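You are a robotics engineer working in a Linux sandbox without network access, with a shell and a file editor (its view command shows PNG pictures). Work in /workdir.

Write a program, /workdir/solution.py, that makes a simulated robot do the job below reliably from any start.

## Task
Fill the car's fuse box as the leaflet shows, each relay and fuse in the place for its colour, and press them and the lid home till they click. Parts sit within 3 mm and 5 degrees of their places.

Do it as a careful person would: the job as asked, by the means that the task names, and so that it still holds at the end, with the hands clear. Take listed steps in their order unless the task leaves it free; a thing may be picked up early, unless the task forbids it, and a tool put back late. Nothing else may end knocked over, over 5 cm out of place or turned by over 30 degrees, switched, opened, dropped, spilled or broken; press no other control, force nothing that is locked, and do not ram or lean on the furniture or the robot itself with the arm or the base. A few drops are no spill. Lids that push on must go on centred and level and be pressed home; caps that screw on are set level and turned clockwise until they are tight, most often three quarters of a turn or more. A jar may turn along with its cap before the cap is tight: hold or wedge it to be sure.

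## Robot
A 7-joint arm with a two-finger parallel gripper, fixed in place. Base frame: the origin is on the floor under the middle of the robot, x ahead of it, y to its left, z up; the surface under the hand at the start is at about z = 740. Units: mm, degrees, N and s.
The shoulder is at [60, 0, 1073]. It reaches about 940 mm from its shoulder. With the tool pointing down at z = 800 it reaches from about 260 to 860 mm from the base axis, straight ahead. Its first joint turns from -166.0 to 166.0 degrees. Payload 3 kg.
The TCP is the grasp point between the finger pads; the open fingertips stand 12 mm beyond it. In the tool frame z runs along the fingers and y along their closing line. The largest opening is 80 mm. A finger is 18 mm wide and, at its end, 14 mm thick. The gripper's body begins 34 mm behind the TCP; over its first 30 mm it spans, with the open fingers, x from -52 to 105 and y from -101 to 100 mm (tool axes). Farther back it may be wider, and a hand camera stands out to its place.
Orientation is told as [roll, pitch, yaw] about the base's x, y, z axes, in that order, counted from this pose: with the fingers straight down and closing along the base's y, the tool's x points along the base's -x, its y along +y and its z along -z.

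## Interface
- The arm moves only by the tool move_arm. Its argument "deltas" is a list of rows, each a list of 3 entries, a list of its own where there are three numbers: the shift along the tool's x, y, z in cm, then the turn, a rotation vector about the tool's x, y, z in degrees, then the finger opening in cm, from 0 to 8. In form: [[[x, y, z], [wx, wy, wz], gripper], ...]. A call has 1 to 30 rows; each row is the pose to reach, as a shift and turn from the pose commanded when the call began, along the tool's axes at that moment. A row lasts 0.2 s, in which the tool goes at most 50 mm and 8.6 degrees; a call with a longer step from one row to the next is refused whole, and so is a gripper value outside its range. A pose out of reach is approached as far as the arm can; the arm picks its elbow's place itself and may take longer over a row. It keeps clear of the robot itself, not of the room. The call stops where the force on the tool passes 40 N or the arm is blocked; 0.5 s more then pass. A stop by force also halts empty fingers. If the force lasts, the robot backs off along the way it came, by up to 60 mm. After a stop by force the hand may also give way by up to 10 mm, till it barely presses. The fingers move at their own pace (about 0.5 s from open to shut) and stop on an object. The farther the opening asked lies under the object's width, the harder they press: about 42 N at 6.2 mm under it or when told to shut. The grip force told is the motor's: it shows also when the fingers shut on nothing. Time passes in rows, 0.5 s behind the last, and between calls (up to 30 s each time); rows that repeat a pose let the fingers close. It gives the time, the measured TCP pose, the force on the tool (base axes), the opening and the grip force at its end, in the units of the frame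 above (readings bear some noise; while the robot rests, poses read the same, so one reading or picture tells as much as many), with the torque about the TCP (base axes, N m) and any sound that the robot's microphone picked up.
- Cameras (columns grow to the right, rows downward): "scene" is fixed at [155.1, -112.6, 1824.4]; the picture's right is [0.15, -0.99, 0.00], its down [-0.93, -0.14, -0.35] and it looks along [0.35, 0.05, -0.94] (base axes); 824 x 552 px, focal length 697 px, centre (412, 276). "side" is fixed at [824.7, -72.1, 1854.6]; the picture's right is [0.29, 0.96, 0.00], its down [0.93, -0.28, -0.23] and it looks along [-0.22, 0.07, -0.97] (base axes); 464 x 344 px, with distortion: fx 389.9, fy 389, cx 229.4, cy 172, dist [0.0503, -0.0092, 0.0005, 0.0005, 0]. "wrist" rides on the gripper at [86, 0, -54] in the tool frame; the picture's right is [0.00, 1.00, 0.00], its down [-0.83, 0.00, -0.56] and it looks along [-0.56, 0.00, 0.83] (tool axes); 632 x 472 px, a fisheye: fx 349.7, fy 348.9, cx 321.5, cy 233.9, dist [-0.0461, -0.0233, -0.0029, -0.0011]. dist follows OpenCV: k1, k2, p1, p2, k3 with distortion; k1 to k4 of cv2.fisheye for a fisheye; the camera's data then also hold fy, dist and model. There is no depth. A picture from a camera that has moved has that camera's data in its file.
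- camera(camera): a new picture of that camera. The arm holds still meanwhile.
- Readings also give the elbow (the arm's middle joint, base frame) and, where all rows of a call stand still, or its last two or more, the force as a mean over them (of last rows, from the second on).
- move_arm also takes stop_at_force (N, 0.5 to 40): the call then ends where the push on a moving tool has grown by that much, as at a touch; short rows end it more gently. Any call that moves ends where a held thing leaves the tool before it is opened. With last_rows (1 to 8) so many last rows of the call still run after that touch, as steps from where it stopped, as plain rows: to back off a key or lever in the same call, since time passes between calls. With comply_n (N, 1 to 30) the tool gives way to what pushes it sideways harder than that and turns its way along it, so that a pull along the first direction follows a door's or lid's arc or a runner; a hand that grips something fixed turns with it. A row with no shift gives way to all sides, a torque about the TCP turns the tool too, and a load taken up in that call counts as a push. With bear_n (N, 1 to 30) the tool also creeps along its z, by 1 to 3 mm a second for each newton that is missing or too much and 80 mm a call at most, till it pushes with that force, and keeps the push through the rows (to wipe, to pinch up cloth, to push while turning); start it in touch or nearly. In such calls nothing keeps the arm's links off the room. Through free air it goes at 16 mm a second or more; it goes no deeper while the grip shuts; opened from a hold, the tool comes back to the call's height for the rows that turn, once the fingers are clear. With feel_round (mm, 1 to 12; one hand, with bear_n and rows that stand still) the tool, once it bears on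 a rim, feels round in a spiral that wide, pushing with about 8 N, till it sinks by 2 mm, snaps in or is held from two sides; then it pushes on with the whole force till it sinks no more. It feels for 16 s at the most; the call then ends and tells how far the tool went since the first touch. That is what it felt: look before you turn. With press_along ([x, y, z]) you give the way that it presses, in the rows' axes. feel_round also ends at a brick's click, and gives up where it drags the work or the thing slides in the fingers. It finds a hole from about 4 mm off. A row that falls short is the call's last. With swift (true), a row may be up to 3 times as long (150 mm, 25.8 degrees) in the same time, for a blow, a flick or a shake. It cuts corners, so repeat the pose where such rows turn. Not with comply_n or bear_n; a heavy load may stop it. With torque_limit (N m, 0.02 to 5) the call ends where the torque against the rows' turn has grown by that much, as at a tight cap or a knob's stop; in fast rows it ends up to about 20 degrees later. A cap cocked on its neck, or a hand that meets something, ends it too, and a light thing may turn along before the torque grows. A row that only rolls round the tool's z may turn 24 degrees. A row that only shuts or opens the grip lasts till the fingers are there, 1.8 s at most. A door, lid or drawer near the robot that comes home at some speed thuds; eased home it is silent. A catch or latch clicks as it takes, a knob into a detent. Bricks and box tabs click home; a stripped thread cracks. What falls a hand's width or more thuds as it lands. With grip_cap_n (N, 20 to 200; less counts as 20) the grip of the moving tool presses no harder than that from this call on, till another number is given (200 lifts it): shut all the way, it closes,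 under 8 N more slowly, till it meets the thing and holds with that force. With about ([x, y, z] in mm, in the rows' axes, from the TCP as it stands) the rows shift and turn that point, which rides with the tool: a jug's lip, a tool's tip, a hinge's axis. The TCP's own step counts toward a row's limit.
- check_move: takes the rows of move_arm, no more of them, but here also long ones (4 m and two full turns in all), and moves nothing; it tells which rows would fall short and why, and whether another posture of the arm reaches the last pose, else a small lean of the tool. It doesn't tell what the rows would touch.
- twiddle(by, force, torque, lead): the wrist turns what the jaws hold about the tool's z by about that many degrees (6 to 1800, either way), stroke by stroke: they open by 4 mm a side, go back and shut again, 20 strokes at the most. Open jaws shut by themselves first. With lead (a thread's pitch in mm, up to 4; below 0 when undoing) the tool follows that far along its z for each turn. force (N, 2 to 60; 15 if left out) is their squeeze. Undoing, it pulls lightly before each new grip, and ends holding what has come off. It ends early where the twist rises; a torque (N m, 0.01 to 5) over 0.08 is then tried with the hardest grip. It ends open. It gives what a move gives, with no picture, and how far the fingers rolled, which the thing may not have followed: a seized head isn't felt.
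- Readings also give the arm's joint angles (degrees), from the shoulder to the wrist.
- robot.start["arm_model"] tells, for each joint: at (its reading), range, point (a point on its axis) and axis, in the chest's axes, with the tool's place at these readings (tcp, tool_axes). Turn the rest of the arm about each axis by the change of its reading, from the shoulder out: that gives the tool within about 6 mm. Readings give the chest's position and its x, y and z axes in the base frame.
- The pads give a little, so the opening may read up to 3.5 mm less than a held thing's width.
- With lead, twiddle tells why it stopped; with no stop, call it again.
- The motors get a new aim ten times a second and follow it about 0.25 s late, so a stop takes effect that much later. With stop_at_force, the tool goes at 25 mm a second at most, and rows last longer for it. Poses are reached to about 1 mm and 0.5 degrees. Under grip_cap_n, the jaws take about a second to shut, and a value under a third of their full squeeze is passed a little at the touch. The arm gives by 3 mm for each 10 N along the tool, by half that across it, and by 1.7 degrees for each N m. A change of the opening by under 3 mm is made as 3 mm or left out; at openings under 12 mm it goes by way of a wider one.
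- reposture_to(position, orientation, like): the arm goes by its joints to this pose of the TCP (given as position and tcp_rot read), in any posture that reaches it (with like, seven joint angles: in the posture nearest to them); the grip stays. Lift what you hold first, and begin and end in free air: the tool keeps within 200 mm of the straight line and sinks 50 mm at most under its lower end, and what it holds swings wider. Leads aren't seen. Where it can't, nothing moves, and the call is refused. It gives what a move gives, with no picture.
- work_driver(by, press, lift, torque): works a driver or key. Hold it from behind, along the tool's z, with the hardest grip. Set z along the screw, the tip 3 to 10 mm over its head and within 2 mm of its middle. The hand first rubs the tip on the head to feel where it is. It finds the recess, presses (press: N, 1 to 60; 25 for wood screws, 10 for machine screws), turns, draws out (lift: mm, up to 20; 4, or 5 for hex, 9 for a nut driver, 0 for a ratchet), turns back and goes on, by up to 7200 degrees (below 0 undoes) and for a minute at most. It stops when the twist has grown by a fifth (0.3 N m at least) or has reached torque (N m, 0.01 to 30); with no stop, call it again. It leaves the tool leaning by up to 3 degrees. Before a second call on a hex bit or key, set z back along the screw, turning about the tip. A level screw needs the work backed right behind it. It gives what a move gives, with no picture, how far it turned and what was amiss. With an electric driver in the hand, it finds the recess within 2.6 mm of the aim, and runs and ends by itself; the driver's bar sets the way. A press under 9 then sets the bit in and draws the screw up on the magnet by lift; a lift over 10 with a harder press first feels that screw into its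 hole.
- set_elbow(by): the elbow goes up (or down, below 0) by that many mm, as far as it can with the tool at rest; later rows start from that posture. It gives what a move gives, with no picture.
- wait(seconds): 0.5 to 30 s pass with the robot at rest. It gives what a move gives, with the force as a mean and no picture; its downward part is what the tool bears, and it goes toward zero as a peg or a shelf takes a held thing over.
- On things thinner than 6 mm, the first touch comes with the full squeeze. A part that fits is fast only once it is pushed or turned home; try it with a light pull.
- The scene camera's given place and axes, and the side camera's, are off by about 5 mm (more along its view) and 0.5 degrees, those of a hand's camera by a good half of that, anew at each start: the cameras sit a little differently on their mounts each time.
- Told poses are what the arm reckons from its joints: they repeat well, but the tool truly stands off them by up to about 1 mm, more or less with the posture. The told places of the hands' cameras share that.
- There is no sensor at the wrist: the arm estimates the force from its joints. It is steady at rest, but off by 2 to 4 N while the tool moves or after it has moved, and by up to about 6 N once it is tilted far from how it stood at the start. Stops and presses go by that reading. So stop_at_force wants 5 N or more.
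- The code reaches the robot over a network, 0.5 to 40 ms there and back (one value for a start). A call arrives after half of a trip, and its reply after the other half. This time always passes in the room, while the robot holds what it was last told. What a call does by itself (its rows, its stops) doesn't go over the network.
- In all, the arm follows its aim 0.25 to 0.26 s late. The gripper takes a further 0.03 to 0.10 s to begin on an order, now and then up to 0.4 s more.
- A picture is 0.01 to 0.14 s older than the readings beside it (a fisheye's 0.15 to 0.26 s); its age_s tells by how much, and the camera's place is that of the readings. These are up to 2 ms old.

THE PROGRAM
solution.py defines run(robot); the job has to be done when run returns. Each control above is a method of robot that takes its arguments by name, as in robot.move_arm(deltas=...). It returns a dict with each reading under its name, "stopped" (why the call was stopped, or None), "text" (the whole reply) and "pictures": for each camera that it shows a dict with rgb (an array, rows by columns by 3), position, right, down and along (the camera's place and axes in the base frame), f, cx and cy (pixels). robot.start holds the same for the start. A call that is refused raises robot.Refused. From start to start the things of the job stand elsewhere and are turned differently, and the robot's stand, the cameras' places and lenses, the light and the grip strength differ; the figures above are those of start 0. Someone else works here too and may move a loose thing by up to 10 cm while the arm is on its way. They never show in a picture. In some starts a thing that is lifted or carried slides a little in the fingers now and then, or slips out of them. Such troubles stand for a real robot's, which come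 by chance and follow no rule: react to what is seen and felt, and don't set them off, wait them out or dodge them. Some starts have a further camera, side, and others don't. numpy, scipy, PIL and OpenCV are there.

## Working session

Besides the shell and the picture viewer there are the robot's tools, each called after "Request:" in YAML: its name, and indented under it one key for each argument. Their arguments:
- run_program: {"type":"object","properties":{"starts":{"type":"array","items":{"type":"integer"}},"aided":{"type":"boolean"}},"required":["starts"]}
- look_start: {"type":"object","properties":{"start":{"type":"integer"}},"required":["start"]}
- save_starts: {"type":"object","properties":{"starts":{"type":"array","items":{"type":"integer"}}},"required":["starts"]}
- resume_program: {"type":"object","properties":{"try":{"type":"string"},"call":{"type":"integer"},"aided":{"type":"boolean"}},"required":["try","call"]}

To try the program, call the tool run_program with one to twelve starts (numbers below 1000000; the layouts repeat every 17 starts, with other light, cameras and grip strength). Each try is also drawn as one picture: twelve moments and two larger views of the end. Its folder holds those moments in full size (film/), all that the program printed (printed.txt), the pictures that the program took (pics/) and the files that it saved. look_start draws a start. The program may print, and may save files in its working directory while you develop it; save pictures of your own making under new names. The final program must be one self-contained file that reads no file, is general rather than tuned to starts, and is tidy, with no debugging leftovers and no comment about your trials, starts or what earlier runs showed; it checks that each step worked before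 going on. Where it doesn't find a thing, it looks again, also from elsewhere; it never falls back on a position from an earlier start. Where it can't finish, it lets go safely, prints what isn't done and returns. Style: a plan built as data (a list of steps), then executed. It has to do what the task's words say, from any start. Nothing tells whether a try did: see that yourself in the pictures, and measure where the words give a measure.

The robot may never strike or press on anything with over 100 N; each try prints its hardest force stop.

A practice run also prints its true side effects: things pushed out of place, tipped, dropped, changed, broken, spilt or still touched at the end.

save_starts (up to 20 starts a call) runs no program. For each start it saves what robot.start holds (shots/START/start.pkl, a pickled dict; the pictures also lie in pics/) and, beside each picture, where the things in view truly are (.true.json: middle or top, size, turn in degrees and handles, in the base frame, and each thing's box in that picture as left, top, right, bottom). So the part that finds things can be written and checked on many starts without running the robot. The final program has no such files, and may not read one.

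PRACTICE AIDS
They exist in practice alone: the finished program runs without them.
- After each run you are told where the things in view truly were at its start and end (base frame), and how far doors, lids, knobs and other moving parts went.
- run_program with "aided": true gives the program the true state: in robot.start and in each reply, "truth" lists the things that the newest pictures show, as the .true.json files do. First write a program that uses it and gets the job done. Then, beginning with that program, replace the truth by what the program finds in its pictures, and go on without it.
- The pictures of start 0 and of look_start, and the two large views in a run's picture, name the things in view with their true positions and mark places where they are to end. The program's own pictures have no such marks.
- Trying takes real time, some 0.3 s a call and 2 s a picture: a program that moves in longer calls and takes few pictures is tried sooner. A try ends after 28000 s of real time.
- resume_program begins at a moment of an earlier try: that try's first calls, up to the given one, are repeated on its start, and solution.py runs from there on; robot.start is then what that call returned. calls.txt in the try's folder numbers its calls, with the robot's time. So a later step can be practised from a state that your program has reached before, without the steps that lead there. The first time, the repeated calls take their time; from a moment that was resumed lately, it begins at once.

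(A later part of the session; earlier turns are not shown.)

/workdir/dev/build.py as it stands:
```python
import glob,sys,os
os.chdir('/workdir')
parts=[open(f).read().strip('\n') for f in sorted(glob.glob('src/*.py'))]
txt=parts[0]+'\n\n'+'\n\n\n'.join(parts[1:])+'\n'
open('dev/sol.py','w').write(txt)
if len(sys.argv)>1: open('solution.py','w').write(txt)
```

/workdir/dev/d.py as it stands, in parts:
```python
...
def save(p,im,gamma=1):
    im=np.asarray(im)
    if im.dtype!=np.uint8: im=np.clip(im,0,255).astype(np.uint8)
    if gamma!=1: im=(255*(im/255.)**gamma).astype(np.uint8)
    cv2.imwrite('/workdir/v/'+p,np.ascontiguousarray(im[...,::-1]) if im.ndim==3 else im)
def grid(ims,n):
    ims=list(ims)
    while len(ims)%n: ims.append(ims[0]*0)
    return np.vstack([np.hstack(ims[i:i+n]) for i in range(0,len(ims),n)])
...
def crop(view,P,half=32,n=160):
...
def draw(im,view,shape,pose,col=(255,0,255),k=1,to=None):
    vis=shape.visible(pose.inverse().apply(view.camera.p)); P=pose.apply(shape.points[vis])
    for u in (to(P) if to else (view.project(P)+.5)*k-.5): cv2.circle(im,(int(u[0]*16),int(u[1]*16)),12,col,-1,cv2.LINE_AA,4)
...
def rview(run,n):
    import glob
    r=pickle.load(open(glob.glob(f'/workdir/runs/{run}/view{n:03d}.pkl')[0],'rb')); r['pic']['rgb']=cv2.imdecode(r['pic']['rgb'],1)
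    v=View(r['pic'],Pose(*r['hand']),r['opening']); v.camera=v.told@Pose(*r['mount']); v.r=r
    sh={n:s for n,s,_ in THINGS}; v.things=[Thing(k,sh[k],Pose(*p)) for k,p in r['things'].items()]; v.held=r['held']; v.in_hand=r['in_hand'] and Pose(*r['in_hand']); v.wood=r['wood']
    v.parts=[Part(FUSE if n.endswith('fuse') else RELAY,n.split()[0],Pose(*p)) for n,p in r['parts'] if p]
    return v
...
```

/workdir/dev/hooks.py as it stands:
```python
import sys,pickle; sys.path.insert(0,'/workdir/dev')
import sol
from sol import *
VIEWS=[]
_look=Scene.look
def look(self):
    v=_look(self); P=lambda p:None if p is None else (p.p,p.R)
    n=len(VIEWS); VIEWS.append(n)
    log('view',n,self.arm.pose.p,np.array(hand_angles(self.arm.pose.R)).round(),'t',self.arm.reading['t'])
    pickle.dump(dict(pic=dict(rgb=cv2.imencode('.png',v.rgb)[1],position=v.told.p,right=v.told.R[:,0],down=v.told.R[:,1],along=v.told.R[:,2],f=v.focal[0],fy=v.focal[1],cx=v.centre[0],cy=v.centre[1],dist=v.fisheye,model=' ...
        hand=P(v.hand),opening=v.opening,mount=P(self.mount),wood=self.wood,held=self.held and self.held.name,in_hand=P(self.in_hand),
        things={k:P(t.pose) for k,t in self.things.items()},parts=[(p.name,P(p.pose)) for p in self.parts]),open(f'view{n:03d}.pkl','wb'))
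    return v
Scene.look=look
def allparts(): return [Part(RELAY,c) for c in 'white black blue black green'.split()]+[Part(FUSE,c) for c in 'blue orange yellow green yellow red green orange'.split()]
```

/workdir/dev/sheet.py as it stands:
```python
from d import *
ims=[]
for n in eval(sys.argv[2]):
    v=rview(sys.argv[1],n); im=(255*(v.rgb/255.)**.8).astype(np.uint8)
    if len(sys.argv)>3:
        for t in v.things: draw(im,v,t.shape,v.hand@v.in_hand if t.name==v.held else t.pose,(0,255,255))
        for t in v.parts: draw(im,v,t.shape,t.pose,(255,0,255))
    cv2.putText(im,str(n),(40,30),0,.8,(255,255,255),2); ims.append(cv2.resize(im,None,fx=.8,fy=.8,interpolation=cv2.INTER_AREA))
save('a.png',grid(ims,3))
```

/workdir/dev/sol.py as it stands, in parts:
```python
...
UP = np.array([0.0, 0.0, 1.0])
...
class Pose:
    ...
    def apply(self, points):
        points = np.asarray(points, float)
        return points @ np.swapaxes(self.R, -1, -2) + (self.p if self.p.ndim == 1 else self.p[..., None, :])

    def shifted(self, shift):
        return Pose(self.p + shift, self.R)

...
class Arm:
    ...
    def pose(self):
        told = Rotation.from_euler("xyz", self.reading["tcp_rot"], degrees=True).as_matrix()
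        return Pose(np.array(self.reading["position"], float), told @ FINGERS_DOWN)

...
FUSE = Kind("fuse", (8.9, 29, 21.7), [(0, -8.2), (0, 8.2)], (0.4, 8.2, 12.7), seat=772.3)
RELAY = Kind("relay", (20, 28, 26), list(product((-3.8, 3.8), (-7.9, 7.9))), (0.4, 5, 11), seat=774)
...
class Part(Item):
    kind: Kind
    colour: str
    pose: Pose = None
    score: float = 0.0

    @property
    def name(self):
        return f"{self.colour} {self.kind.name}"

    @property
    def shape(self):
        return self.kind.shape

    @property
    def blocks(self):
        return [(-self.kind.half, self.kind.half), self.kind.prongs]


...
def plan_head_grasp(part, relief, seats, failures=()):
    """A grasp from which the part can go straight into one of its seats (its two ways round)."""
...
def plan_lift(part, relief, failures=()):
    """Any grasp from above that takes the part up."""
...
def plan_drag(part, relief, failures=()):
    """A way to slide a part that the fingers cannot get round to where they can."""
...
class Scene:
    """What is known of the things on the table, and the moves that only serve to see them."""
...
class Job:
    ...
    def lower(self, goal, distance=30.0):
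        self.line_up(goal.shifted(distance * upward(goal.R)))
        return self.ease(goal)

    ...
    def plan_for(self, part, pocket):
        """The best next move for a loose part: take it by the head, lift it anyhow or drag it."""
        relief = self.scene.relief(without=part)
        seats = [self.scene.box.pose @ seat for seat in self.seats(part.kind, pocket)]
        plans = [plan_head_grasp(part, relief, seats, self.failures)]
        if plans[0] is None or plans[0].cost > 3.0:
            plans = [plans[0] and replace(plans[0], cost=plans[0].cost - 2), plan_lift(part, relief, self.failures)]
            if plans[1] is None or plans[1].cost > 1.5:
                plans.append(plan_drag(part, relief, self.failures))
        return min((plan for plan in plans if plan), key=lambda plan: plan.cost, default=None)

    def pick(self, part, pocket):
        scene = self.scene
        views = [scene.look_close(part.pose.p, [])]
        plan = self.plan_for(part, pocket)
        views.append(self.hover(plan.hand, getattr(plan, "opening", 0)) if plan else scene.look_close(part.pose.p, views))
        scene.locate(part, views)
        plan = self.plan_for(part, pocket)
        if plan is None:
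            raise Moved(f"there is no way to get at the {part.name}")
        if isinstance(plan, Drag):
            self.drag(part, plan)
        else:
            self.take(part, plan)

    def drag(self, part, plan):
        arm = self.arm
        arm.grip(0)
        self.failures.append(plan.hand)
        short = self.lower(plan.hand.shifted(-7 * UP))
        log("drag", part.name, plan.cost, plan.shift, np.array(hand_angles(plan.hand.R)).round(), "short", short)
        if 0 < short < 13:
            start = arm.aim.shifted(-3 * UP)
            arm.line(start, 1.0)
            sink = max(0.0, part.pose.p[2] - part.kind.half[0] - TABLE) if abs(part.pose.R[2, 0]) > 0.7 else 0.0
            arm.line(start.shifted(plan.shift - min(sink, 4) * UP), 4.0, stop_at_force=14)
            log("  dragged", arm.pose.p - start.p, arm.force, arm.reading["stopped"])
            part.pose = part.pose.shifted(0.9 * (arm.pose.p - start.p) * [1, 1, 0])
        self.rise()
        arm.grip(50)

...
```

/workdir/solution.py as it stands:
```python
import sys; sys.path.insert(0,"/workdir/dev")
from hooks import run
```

View /workdir/v/a.png

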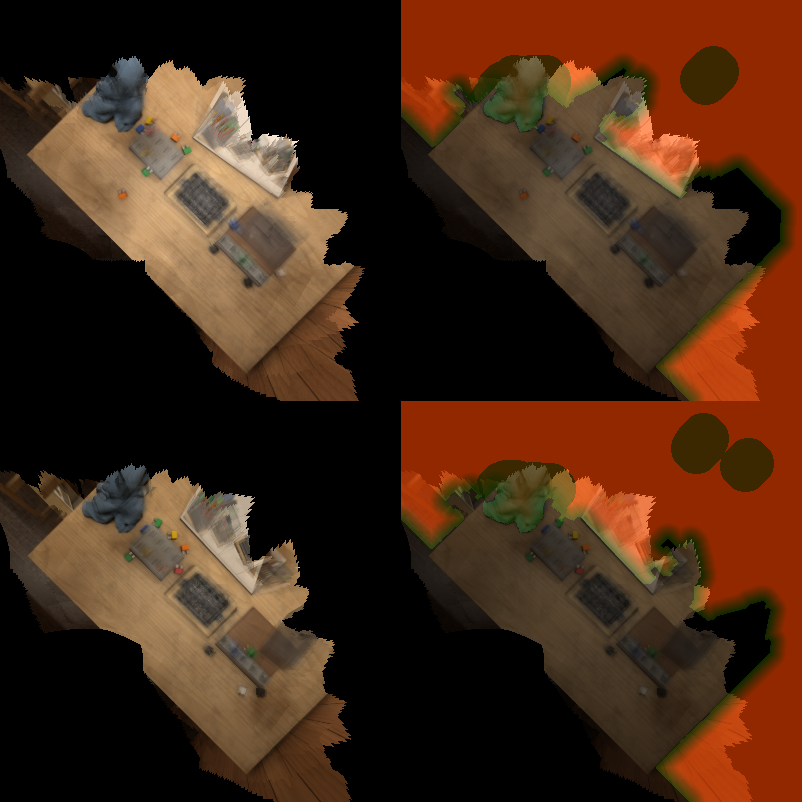

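```bash
cd /workdir; cat > dev/ed.py <<'EOF'
import os; os.chdir('/workdir')
def sub(f,a,b,n=1):
    s=open(f).read(); assert s.count(a)>=1,(f,a); open(f,'w').write(s.replace(a,b,n))
def between(f,a,b,new):
    s=open(f).read(); i=s.index(a); j=s.index(b,i) if b else len(s); open(f,'w').write(s[:i]+new+s[j:])
G,A,C,F,T,P,V,R,L,S,J=['src/'+n+'.py' for n in '10_geometry 20_arm 30_camera 40_fit 45_things 50_parts 55_survey 60_space 65_plans 70_scene 80_job'.split()]
EOF
cd dev; python3 - <<'EOF'
from ed import *
between(J,'        plans = [plan_head_grasp(','    def pick(','''        head = plan_head_grasp(part, relief, seats, self.failures)
        if head and head.cost < 3.0:
            return head
        lift = plan_lift(part, relief, self.failures)
        drag = None if lift and lift.cost < 1.5 else plan_drag(part, relief, self.failures)
        plans = [replace(plan, cost=plan.cost + extra)
                 for plan, extra in ((head, -2.0), (lift, 0.0), (drag, 0.4 + 1.5 * part.drags)) if plan]
        return min(plans, key=lambda plan: plan.cost, default=None)

''')
sub(T,'    score: float = 0.0\n','    score: float = 0.0\n    drags: int = 0\n')
sub(J,'''        self.failures.append(plan.hand)
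        short = self.lower(plan.hand.shifted(-7 * UP))''','''        self.failures.append(plan.hand)
        part.drags += 1
        short = self.lower(plan.hand.shifted(-7 * UP))''')
EOF
cat >> hooks.py <<'EOF'
_survey=Scene.survey
def survey(self):
    _survey(self); P=lambda p:None if p is None else (p.p,p.R)
    pickle.dump((self.around,[({'box':'fuse box'}.get(k,k),)+P(t.pose) for k,t in self.things.items()],[(p.name,p.pose.p,p.pose.R,p.score,0) for p in self.parts if p.pose]),open(f'world{len(VIEWS):03d}.pkl','wb'))
Scene.survey=survey
EOF
python3 build.py
```

```text
(no output)
```

Request:
run_program:
  starts: [17,18]
  aided: true

```text
start 17: the program ran to its end; ended at 1728 s after 1411 calls; force stops 1, the hardest at 40 N; side effects: none; picture: runs/019_start17/film.png
truly, at the start (base frame, mm): fuse box middle [605.0, 20.0, 765.0], turned -90.0 degrees; blue fuse middle [695.0, 279.0, 748.0], turned -3.0 degrees; orange fuse middle [456.0, 261.0, 744.0], turned -33.0 degrees; yellow fuse middle [645.0, 220.0, 767.0], turned -90.0 degrees; green fuse middle [524.0, 241.0, 744.0], turned -141.0 degrees; yellow fuse middle [585.0, 300.0, 767.0], turned -90.0 degrees; red fuse middle [645.0, 340.0, 767.0], turned -90.0 degrees; green fuse middle [695.0, 383.0, 744.0], turned 170.0 degrees; orange fuse middle [459.0, 173.0, 744.0], turned 27.0 degrees; white relay middle [489.0, -332.0, 750.0], turned -16.0 degrees; black relay middle [555.0, -165.0, 768.0], turned -90.0 degrees; blue relay middle [733.0, -133.0, 756.0], turned 68.0 degrees; black relay middle [498.0, -380.0, 750.0], turned 162.0 degrees; green relay middle [555.0, -265.0, 768.0], turned -90.0 degrees; clear lid middle [713.0, -335.0, 777.0], turned -127.0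 degrees; relay stand middle [630.0, -265.0, 750.0], turned -90.0 degrees
truly, at the end (base frame, mm): fuse box middle [605.0, 20.0, 765.0], turned -90.0 degrees; blue fuse middle [581.0, 94.0, 789.0], turned -90.0 degrees; orange fuse middle [581.0, 73.0, 789.0], turned -90.0 degrees; yellow fuse middle [581.0, 10.0, 789.0], turned -90.0 degrees; green fuse middle [581.0, 31.0, 789.0], turned -90.0 degrees; yellow fuse middle [581.0, 52.0, 789.0], turned -90.0 degrees; red fuse middle [581.0, -11.0, 789.0], turned -90.0 degrees; green fuse middle [334.0, 427.0, 792.0], turned 16.0 degrees; orange fuse middle [459.0, 173.0, 744.0], turned 27.0 degrees; white relay middle [637.0, 88.0, 793.0], turned -90.0 degrees; black relay middle [637.0, 54.0, 793.0], turned -90.0 degrees; blue relay middle [637.0, 20.0, 793.0], turned -90.0 degrees; black relay middle [637.0, -14.0, 792.0], turned -90.0 degrees; green relay middle [637.0, -48.0, 792.0], turned -90.0 degrees; clear lid middle [394.0, 443.0, 772.0], turned -163.0 degrees; fuse stand middle [615.0, 280.0, 751.0], turned -90.0 degrees
press the white relay home: the white relay is not near its last place
press the white relay home: the white relay was not where it had been
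press the white relay home: the white relay was not where it had been
press the yellow fuse home: the yellow fuse did not click
press the green fuse home: the green fuse did not click
press the green fuse home: the green fuse did not click
Not done: press the green fuse home; press the orange fuse home; press the lid home; take the hand away

start 18: the program ran to its end; ended at 2200 s after 1792 calls; force stops 12, the hardest at 44 N; side effects: none; picture: runs/019_start18/film.png
truly, at the start (base frame, mm): fuse box middle [491.0, 397.0, 765.0], turned 26.0 degrees; blue fuse middle [285.0, 506.0, 744.0], turned -170.0 degrees; orange fuse middle [215.0, 630.0, 744.0], turned -145.0 degrees; yellow fuse middle [370.0, 479.0, 747.0], turned -65.0 degrees; green fuse middle [279.0, 619.0, 767.0], turned -45.0 degrees; yellow fuse middle [364.0, 708.0, 744.0], turned 115.0 degrees; red fuse middle [473.0, 567.0, 744.0], turned -29.0 degrees; green fuse middle [411.0, 651.0, 744.0], turned -177.0 degrees; orange fuse middle [364.0, 534.0, 767.0], turned -45.0 degrees; white relay middle [734.0, 26.0, 750.0], turned -26.0 degrees; black relay middle [564.0, 232.0, 750.0], turned 94.0 degrees; blue relay middle [683.0, 345.0, 758.0], turned 136.0 degrees; black relay middle [674.0, 93.0, 750.0], turned 99.0 degrees; green relay middle [688.0, 175.0, 768.0], turned -44.0 degrees; clear lid middle [843.0, 243.0, 780.0], turned -150.0 degrees; relay stand middle [740.0, 229.0, 750.0], turned -44.0 degrees
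truly, at the end (base frame, mm): fuse box middle [455.0, 354.0, 765.0], turned 26.0 degrees; blue fuse middle [400.0, 300.0, 789.0], turned 26.0 degrees; orange fuse middle [532.0, 364.0, 789.0], turned 26.0 degrees; yellow fuse middle [438.0, 319.0, 790.0], turned 26.0 degrees; green fuse middle [456.0, 328.0, 789.0], turned 26.0 degrees; yellow fuse middle [475.0, 337.0, 789.0], turned 26.0 degrees; red fuse middle [494.0, 346.0, 789.0], turned 26.0 degrees; green fuse middle [513.0, 355.0, 789.0], turned 26.0 degrees; orange fuse middle [419.0, 310.0, 789.0], turned 26.0 degrees; white relay middle [380.0, 354.0, 793.0], turned 26.0 degrees; black relay middle [472.0, 398.0, 793.0], turned 26.0 degrees; blue relay middle [442.0, 383.0, 793.0], turned 26.0 degrees; black relay middle [411.0, 369.0, 792.0], turned 26.0 degrees; green relay middle [503.0, 413.0, 792.0], turned -154.0 degrees; clear lid middle [455.0, 354.0, 804.0], turned -155.0 degrees; fuse stand middle [343.0, 598.0, 751.0], turned -45.0 degrees
stand the lid on the table as a rest: the fingers missed the lid
stand the lid on the table as a rest: the arm stopped on its way (stopped in row 4: the held thing left the tool; the commanded pose is now the measured one)
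press the white relay home: the white relay did not click
press the white relay home: the white relay did not click
press the white relay home: the white relay did not click
press the white relay home: the white relay was not where it had been
press the white relay home: the box is not where it was
press the blue relay home: the blue relay did not click
press the blue fuse home: the blue fuse did not click
press the red fuse home: the red fuse did not click
press the red fuse home: the red fuse did not click
press the red fuse home: the red fuse did not click
press the orange fuse home: the orange fuse did not click
Done.
```

```bash
cd /workdir; grep -v "^check\|^found\|^search" runs/019_start17/log.txt | cut -c1-170 | sed -n '1,40p'; echo ...; grep -n "=====" runs/019_start17/log.txt | tail -4
```

```text
===== stand the lid on the table as a rest
view 0 [ 445.9 -189.7 1029.6] [-26.  -0.   0.] t 3.1
view 1 [ 490.    13.4 1030.3] [ 2. -0. -0.] t 5.7
view 2 [ 433.4  213.6 1030.5] [30.  0.  0.] t 8.4
view 3 [ 571.4  303.1 1029.9] [-28.   0.   0.] t 14.0
view 4 [ 575.4  249.1 1030.3] [37. -0. -0.] t 17.1
view 5 [ 625.3  230.7 1030.4] [102.   0.   0.] t 20.1
view 6 [ 664.2  267.8 1030.1] [167.  -0.   0.] t 23.2
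view 7 [ 650.5 -313.3 1030. ] [115.  -0.  -0.] t 28.1
view 8 [ 597.2 -305.6 1030.3] [50. -0. -0.] t 31.1
view 9 [ 581.5 -253.8 1030.5] [-15.  -0.   0.] t 34.2
view 10 [ 621.3 -218.  1030.2] [-80.  -0.   0.] t 37.3
view 11 [ 712.6 -329.6  938.9] [-72.  -0.  -0.] t 50.7
view 12 [ 720.2 -340.6  881.9] [52.  0.  4.] t 56.6
lid 0.57 [ 711.05 -333.93  745.12] [-0.    0.08  1.  ]
take lid lift 0.0 [53.  0.  4.] short 0.0 off [-0.15  0.44 -0.63]
  width 13.9 for 13.7 [-1.  -1.1 -0.8]
view 13 [ 717.5 -338.3  841.9] [53.  0.  5.] t 72.3
  held lid 0.72 [-0.62  0.16 62.3 ] change [-0.82  0.16 -0.2 ] [ 0.09 -0.05 -0.  ]
view 14 [396.3 446.9 832.9] [15. -0.  0.] t 82.9
  held lid 0.7 [-0.31  0.2  67.2 ] change [0.31 0.04 4.9 ] [ 0.07 -0.06  0.05]
park [396.51 447.62 740.  ] 15.0 short 3.21
===== press the white relay home
view 15 [ 491.  -329.9  865.1] [17.  0.  0.] t 97.2
view 16 [ 489.9 -333.7  834.7] [-106.    0.   -0.] t 103.3
measure white relay 2 0.65 0.6 [ 483.67 -331.12  750.  ] [-0.14  0.1   0.  ] [-1.  0. -0.]
measure black relay 2 0.68 0.43 [ 503.8 -382.2  750. ] [-0.09  0.03  0.  ] [-1. -0. -0.]
take white relay lift 0.4 [74.  0.  0.] short 0.0 off [-0.36  0.03  0.  ]
  width 35.4 for 37.0 [-1.1 -0.6 -1.5]
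view 17 [327.4 459.7 853.4] [105.   0.   0.] t 132.1
  held coarse -0.75 0.0 -3.0 0.35
  held white relay 0.69 [-0.72  5.39 10.72] change [-0.97 -0.11  0.12] [-0.8  -1.6  -0.74]
lay white relay 0.0 [104.   2.  -1.] short 0.0
view 18 [335.2 406.5 913.6] [110.   0.   0.] t 144.5
view 19 [304.8 390.9 852.3] [-165.   84.   -0.] t 150.2
measure white relay 2 0.33 0.12 [332.18 381.7  799.44] [ -4.6  -18.7    1.42] [ 0.2  -0.18  0.96]
view 20 [ 372.6  406.6 1003.9] [-170.   -0.   -0.] t 154.1
view 21 [ 316.   372.6 1004.3] [50.  0.  0.] t 159.2
view 22 [ 307.7  417.3 1004.3] [-30.   0.  -0.] t 162.8
view 23 [ 380.3  286.5 1027.5] [110. -15.   0.] t 167.9
...
376:===== press the green fuse home
424:===== press the yellow fuse home
473:===== press the red fuse home
521:===== press the green fuse home
```

```bash
cd /workdir; grep -v "^check\|^found\|^view\|  box\|coarse\|width" runs/019_start17/log.txt | cut -c1-150 | sed -n '14,40p'; echo ...;  sed -n '521,$p' runs/019_start17/log.txt | grep -v "^check\|^found\|  box\|coarse" | cut -c1-150 | head -70; cd dev; export OMP_NUM_THREADS=1; python3 sheet.py 019_start17 "[17,18,19,20,21,22]" o
```

```text
measure white relay 2 0.33 0.12 [332.18 381.7  799.44] [ -4.6  -18.7    1.42] [ 0.2  -0.18  0.96]
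search [('white relay', None, 0.0)]
!!!!! the white relay is not near its last place
search [('white relay', array([572., 205., 771.]), 0.27), ('black relay', array([ 504., -383.,  750.]), 0.58), ('blue relay', array([ 736., -129.,  75
search [('white relay', array([784., -94., 761.]), 0.24)]
search [('white relay', array([572., 205., 771.]), 0.25)]
measure white relay 2 0.32 0.16 [581.15 205.89 772.  ] [9.19 1.11 0.86] [ 0. -0.  1.]
search [('white relay', array([571., 351., 772.]), 0.3)]
!!!!! the white relay was not where it had been
measure white relay 2 0.31 0.19 [583.16 350.89 777.  ] [12.54 -0.05  5.23] [ 0.  1. -0.]
search [('white relay', array([579., 220., 777.]), 0.39)]
!!!!! the white relay was not where it had been
measure white relay 2 0.66 0.33 [579.53 220.71 777.  ] [0.31 0.5  0.  ] [ 0.  1. -0.]
take white relay lift 1.02 [103. -10.   0.] short 0.0 off [-0.1   0.18 -0.11]
  held white relay 0.76 [-0.2   5.41  5.15] change [ 0.47 -0.09 -0.36] [0.19 0.13 1.49]
lay white relay 1.2 [106.  40.   1.] short 0.0
measure white relay 2 0.73 0.76 [319.57 465.91 796.36] [-2.16  7.58 -8.57] [-1.  0. -0.]
take white relay head 0.48 [-164.   78.    0.] short 0.0 off [-0.12  0.48  0.04]
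  held white relay 0.72 [1.15 0.3  9.23] change [ 2.37  0.3  -0.27] [ 0.61  0.36 -0.66]
insert white relay [ 90. -12.   1.] [638.01  86.93 806.9 ]
  press [-0.31  0.17  0.3 ] [-2.1  1.8 22.1] 27.3 ['snap'] None
  press [-0.31  0.17  0.3 ] [-2.1  1.8 22.1] 27.3 ['snap'] None
  press [-0.31  0.17  0.3 ] [-2.1  1.8 22.1] 27.3 ['snap'] None
  eased [-0.01  0.27  0.4 ] [-0.6 -0.4  0.7] [-0.35  0.02 -0.34]
===== press the black relay home
measure black relay 2 0.78 0.51 [ 555.32 -165.16  773.98] [-0.1   0.38 -0.26] [-0.  0.  1.]
take black relay head 0.14 [90.  0.  0.] short 0.0 off [-0.22  0.26 -0.08]
...
===== press the green fuse home
view 134 [701.8 388.4 859.4] [86.  0. -0.] t 1317.2
view 135 [695.5 382.4 826.6] [80.  0. -0.] t 1320.4
measure green fuse 2 0.72 0.55 [701.66 381.55 744.45] [-0.32  0.14  0.  ] [-1.  0.  0.]
take green fuse lift 0.4 [80.  0.  0.] short 0.0 off [0.29 0.23 0.3 ]
  width 33.6 for 34.4 [ 0.2 -0.4  2.2]
view 136 [464.1 435.1 843.6] [17. -0. -1.] t 1335.6
  held green fuse 0.68 [ 1.83 -6.46  7.1 ] change [ 1.19 -0.11 -1.64] [1.91 0.86 0.2 ]
lay green fuse 0.32 [17. -9.  1.] short 0.0
view 137 [468.6 431.  910.2] [22. -0. -0.] t 1346.5
view 138 [464.1 393.  858. ] [-73.  77.   8.] t 1352.2
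measure green fuse 2 0.66 0.75 [465.35 429.54 792.84] [ 1.49  0.86 -2.92] [-1.    0.03  0.06]
take green fuse head 0.87 [-74.  80.   1.] short 0.0 off [-0.27 -0.2   0.48]
  width 28.7 for 29.0 [-0.4 -0.8  1.9]
view 139 [581.2 -39.  829.6] [90. -6. -0.] t 1371.0
  held green fuse 0.67 [-5.51  0.19 12.21] change [-0.25  0.19  2.11] [-1.03  5.61 -0.5 ]
view 140 [579.5 -40.  830.7] [ 89. -12.  -1.] t 1376.2
  held green fuse 0.72 [-6.15  0.08 13.2 ] change [-0.64 -0.1   0.99] [ 0.3  -5.1  -0.38]
view 141 [580.4 -39.8 831.9] [89. -7. -1.] t 1378.4
  held green fuse 0.64 [-3.65 -0.15 10.03] change [ 2.5  -0.23 -3.17] [-0.89 13.99 -0.76]
view 142 [324.4 392.6 842.8] [-163.   78.   -1.] t 1384.0
  held green fuse 0.79 [-4.99 -0.14 13.01] change [-1.35  0.01  2.98] [  2.53 -18.16   1.82]
lay green fuse 0.32 [-75.  79.   1.] short 0.0
view 143 [471.5 425.4 908.8] [-38.  -0.   0.] t 1405.3
view 144 [474.6 396.8 854.6] [-74.  76.   0.] t 1410.2
measure green fuse 2 0.65 0.74 [466.8  428.49 794.16] [-0.21 -0.79 -0.36] [-1.   -0.03  0.06]
take green fuse head 0.81 [-75.  75.  -2.] short 0.0 off [ 0.69  0.44 -0.03]
  width 28.4 for 29.0 [-0.9 -2.3  2.6]
view 145 [581.  -38.2 830.6] [ 90. -12.  -0.] t 1434.6
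  held green fuse 0.7 [-3.91  0.12 10.55] change [ 0.23  0.12 -0.67] [-1.11 -0.6  -0.79]
insert green fuse [ 89. -12.  -1.] [580.48 -38.07 805.06]
  press [ 0.52 -3.53  3.54] [-3.8 -4.8 28.2] 28.7 [] None
  press [ 1.12 -3.83  3.64] [-3.1 -6.9 27. ] 28.4 [] None
  press [ 1.12 -3.73  3.64] [-2.6 -8.3 26.6] 28.4 [] None
  eased [ 0.72 -3.93  4.14] [ 0.5 -0.7  0.1] [ 3.02 -0.87 -4.82]
!!!!! the green fuse did not click
view 146 [580.8 -37.7 829.8] [ 89. -11.  -1.] t 1466.5
  held green fuse 0.59 [-5.87  0.09  9.9 ] change [-1.96 -0.03 -0.66] [-2.08 -1.85 -0.25]
view 147 [579.7 -40.  828.7] [ 88. -10.  -3.] t 1471.7
  held green fuse 0.69 [-8.58  0.17 11.14] change [-2.71  0.08  1.24] [ 0.87 -6.99 -0.15]
view 148 [580.4 -41.  831. ] [88. -3. -2.] t 1474.7
  held green fuse 0.58 [-8.31  0.4   8.41] change [ 0.28  0.22 -2.72] [-0.05  7.93  0.01]
view 149 [326.9 393.3 844.1] [-162.   79.   -1.] t 1480.2
  held green fuse 0.77 [-7.93  0.35 10.72] change [ 0.37 -0.04  2.31] [  1.16 -10.48   1.03]
lay green fuse 0.32 [-163.   82.   -0.] short 0.0
view 150 [312.7 453.3 907.8] [-165.    0.    0.] t 1493.7
view 151 [287.7 446.3 848.5] [-164.   82.    0.] t 1498.5
measure green fuse 2 0.75 0.79 [321.55 456.51 793.37] [ 0.59  0.74 -0.84] [-1.    0.02  0.05]
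take green fuse head 0.59 [-167.   81.    1.] short 0.0 off [-0.46  0.04  1.31]
  width 28.7 for 29.0 [-1.2 -1.8 16.6]
view 152 [581.1 -37.4 829.4] [90. -6. -0.] t 1524.0
  held green fuse 0.58 [-4.32  0.1   8.57] change [-0.03  0.1  -0.76] [ 0.15 16.31 -0.32]
view 153 [327.4 393.8 842.6] [-164.   67.    0.] t 1529.3
  held green fuse 0.74 [-4.84  0.09  9.92] change [-0.52 -0.01  1.35] [ -0.48 -16.58   0.06]
lay green fuse 0.0 [-164.   84.    0.] short 1.33
view 154 [330.2 396.1 909.1] [-170.   -0.    0.] t 1541.2
view 155 [303.5 387.9 850.9] [-164.   84.    0.] t 1546.1
measure green fuse 2 0.72 0.76 [335.47 397.22 793.91] [-0.68 -0.23  0.91] [-1.    0.02  0.06]
take green fuse head 0.59 [-164.   80.    1.] short 0.0 off [ 0.54 -0.11  1.19]
  width 28.7 for 29.0 [-1.7 -2.4 12.6]
view 156 [581.  -37.8 829.3] [90. -6.  0.] t 1569.0
  held green fuse 0.64 [-3.92 -0.06  9.07] change [-0.03 -0.06 -0.75] [-1.03  5.17  0.18]
view 157 [580.6 -37.5 828.3] [ 90. -11.  -1.] t 1571.3
  held green fuse 0.65 [-2.26  0.15  8.23] change [ 1.66  0.21 -0.84] [ 0.44 -1.85  0.64]
insert green fuse [91. -9. -1.] [580.79 -35.49 803.02]
  press [ 0.41 -2.71  1.38] [-1.2 -3.9 24.2] 28.7 [] None
  press [ 1.11 -2.61  1.18] [ 2.2 -4.4 22.1] 28.7 [] None
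  press [ 1.11 -2.61  1.18] [ 2.4 -5.3 22.4] 28.7 [] None
  eased [ 0.41 -3.51  1.48] [ 2.1 -0.9 -1.4] [ 3.23 -0.39 -2.02]
!!!!! the green fuse did not click
```

View /workdir/v/a.png

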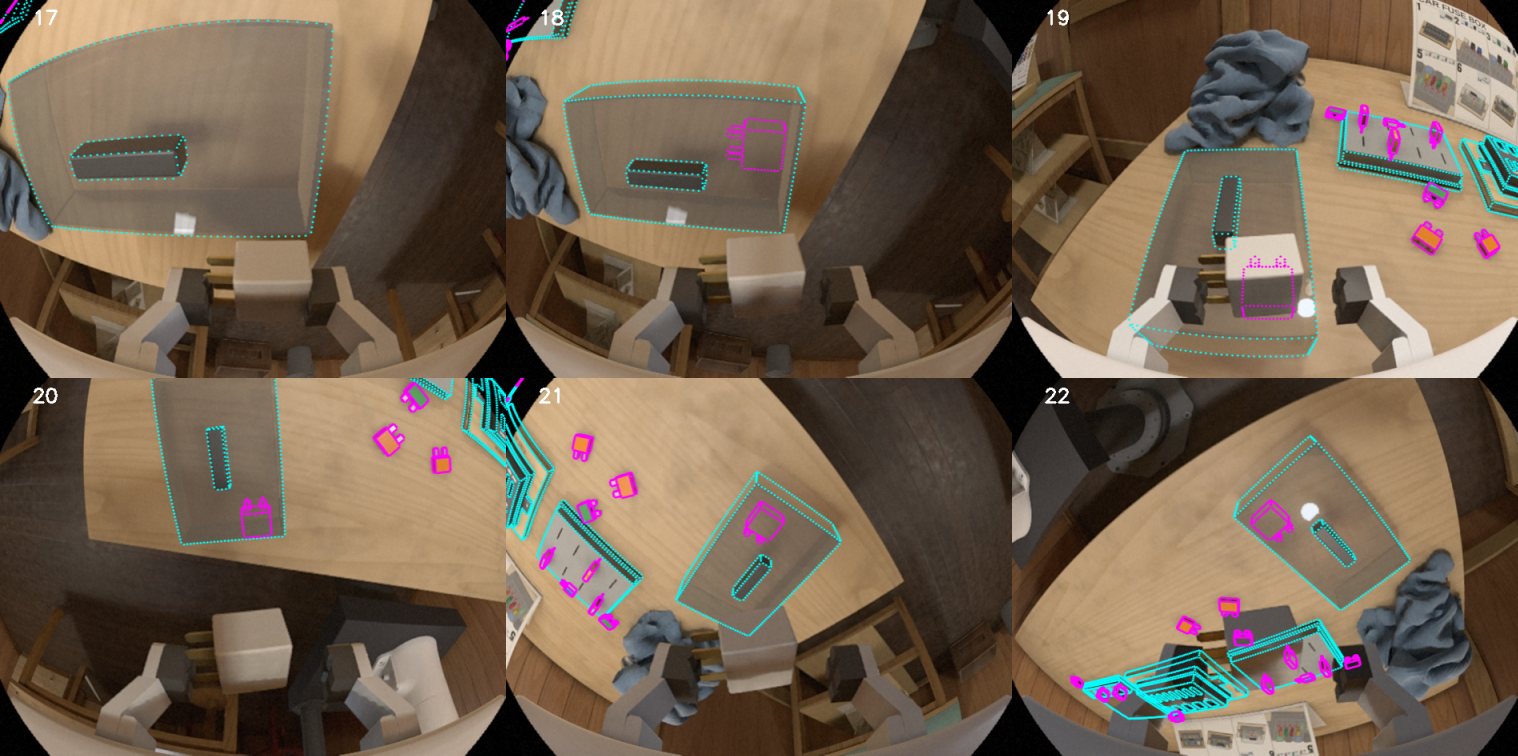

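```bash
cd /workdir/dev; export OMP_NUM_THREADS=1; cat > held.py <<'EOF'
from d import *
ims=[]
for n in eval(sys.argv[2]):
    v=rview(sys.argv[1],n); w=rview(sys.argv[1],n+1); kind=FUSE if v.held.endswith('fuse') else RELAY
    im,to=crop(v,v.hand.apply([0,0,14.]),half=32,n=250); im=(255*(im/255.)**.6).astype(np.uint8)[::-1,::-1]; a=im.copy()
    b=np.ascontiguousarray(im[::-1,::-1]); draw(b,v,kind.shape,v.hand@w.in_hand,to=to,col=(255,0,255)); cv2.putText(a,str(n),(4,16),0,.5,(255,255,255),1)
    ims.append(np.vstack([a,b[::-1,::-1]]))
save('a.png',grid(ims,6))
EOF
python3 held.py 019_start17 "[139,140,141,142,145,146,147,148,149,152,153,156]"
```

```text
(no output)
```

View /workdir/v/a.png

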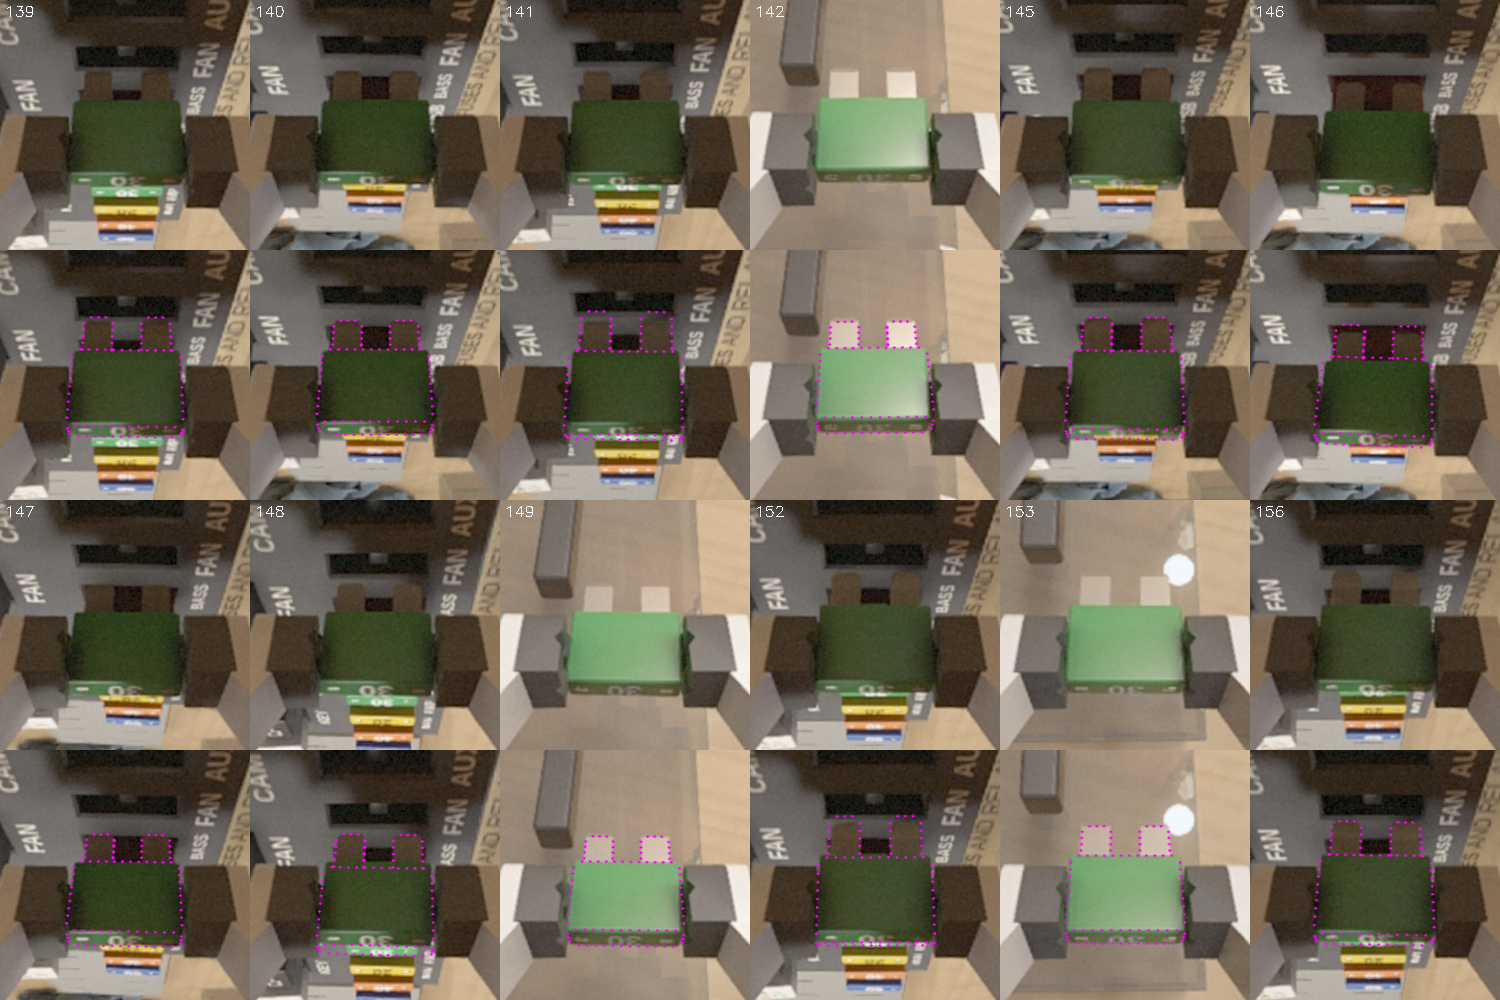

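```bash
cd /workdir; grep -v "^check\|^found\|  box\|coarse\|^search" runs/019_start18/log.txt | cut -c1-140 | awk '/^view/{v=$2; next} {print v": "$0}' | sed -n '1,62p'
```

```text
: ===== stand the lid on the table as a rest
12: lid 0.21 [ 38.39 301.7  748.54] [0.02 0.12 0.99]
12: take lid lift 0.24 [136.   7.   7.] short 0.0 off [ 0.07  0.41 -0.  ]
12:   width 0.0 for 13.7 [0.5 0.1 0.5]
12: !!!!! the fingers missed the lid
25: lid 0.67 [843.82 243.47 747.89] [ 0. -0.  1.]
25: take lid lift 0.48 [ 30. -16.  -0.] short 0.0 off [-0.21  0.33 -0.61]
25:   width 13.8 for 13.7 [1.8 1.1 0.3]
26:   held lid 0.65 [17.59 -0.17 60.59] change [-0.03 -0.17 -0.33] [-0.02  0.22  0.14]
26: !!!!! the arm stopped on its way (stopped in row 4: the held thing left the tool; the commanded pose is now the measured one)
39: lid 0.62 [804.15 279.75 748.14] [0. 0. 1.]
39: take lid lift 0.24 [37. -8.  0.] short 0.0 off [0.4  0.11 0.33]
39:   width 13.8 for 13.7 [ 0.7  1.2 -1.4]
40:   held lid 0.69 [ 9.67 -0.06 61.54] change [ 0.08 -0.06 -0.69] [0.05 0.23 0.1 ]
41:   held lid 0.76 [10.53  0.28 61.62] change [0.86 0.35 0.08] [-0.03 -0.02 -0.13]
41: park [185.81 400.71 740.  ] 135.0 short 3.4
41: ===== press the white relay home
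43: measure white relay 2 0.62 0.57 [730.42  28.48 750.  ] [ 0.03 -0.64  0.  ] [-1.  0. -0.]
43: take white relay lift 0.0 [152.   0.   0.] short 0.0 off [-0.22 -0.78  0.1 ]
43:   width 27.5 for 28.0 [1.2 0.5 0.6]
44:   held white relay 0.76 [0.04 0.25 2.32] change [ 0.05  0.25 -0.48] [0.46 0.72 0.26]
44: lay white relay 0.02 [135.  -1.   0.] short 0.0
46: measure white relay 2 0.66 0.38 [137.57 449.96 798.86] [ 0.66 -0.55  0.38] [-1.  0. -0.]
46: take white relay head 0.42 [136.  78.   0.] short 0.0 off [ 0.18 -0.54  0.64]
46:   width 27.4 for 28.0 [ 3.7 -2.1 -0.3]
47:   held white relay 0.58 [-5.37  0.45 14.64] change [-5.95  0.45  5.79] [-0.91 15.14 -0.03]
48:   held white relay 0.55 [-4.99  0.1  14.13] change [ 0.38 -0.35 -0.51] [-0.37 -0.57  0.44]
48: insert white relay [-152.  -26.   -1.] [426.77 399.85 808.8 ]
48:   met [ 0.53  0.35 13.3 ] [-0.5  1.1 -0.5]
48: !!!!! the white relay did not click
49:   held white relay 0.54 [-3.77  0.39 12.82] change [ 1.22  0.29 -1.31] [0.02 2.26 0.46]
49: insert white relay [-154.  -29.   -2.] [426.34 402.44 808.11]
49:   press [ 1.76  1.46 12.79] [1.7 1.1 3.3] 27.5 [] stopped in row 11: the force on the tool passed its limit at 42 N (the readings are from a
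49:   press [ 2.56  2.26 12.09] [-0.4  1.6  6.6] 27.5 [] stopped in row 16: the force on the tool passed its limit at 43 N (the readings are fro
49:   press [ 2.36  2.16 11.39] [0.7 2.5 5.8] 27.6 [] stopped in row 16: the force on the tool passed its limit at 43 N (the readings are from a
49:   eased [ 2.76  2.06 11.39] [0.5 1.6 5.6] [ -2.47  -0.92 -11.6 ]
49: !!!!! the white relay did not click
50:   held white relay 0.47 [-4.59  0.54 13.89] change [-0.82  0.15  1.07] [-0.08 -0.59  0.17]
50: insert white relay [-154.  -28.   -2.] [426.55 403.24 808.29]
50:   press [2.95 2.16 7.31] [0.6 2.2 0.5] 27.5 [] stopped in row 19: the force on the tool passed its limit at 40 N (the readings are from afte
50:   press [3.05 1.86 4.61] [ 4.9  5.9 32.8] 27.6 [] None
50:   press [1.95 1.06 1.91] [ 3.2  4.4 27.7] 27.5 [] None
50:   eased [2.85 1.66 1.91] [0.  0.5 0.3] [ 2.01 -0.29 -3.23]
50: !!!!! the white relay did not click
51:   held white relay 0.35 [-4.19  0.92 13.33] change [ 0.4   0.38 -0.56] [-1.73  5.11 -0.18]
52:   held white relay 0.31 [-2.45  0.99 14.01] change [1.74 0.06 0.68] [-0.38 -6.67 -0.26]
52: lay white relay 0.0 [138.  63.  -1.] short 6.74
54: measure white relay 2 0.4 0.32 [125.13 462.35 804.51] [-13.04  12.47  -0.4 ] [-0.89  0.    0.45]
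58: !!!!! the white relay was not where it had been
60: measure white relay 2 0.65 0.45 [127.12 460.21 797.5 ] [ 0.19 -0.79  0.  ] [-1.  0.  0.]
60: take white relay head 0.29 [135.  84.   0.] short 0.0 off [0.19 0.27 0.4 ]
60:   width 27.4 for 28.0 [4.9 1.1 1.4]
61:   held white relay 0.78 [-0.55  1.22  8.25] change [-0.12  1.22 -0.83] [-0.14  0.33  0.22]
61: !!!!! the box is not where it was
73:   held white relay 0.79 [-0.56  0.63  7.93] change [-0.01 -0.59 -0.31] [ 0.18 -0.08 -0.27]
73: insert white relay [-154.   -6.    0.] [381.93 355.38 806.15]
73:   press [-0.53 -0.58 -0.25] [ 0.3 -5.3 29.6] 27.4 ['snap'] None
73:   press [-0.53 -0.58 -0.25] [ 0.3 -5.3 29.6] 27.4 ['snap'] None
73:   press [-0.53 -0.58 -0.25] [ 0.3 -5.3 29.6] 27.4 ['snap'] None
73:   eased [-0.53 -0.48 -0.15] [-0.2 -3.3  3.8] [-0.67  0.2   0.22]
73: ===== press the black relay home
75: measure black relay 2 0.7 0.34 [675.23  86.86 751.18] [-0.06 -0.59  1.18] [-1.   -0.01  0.03]
```

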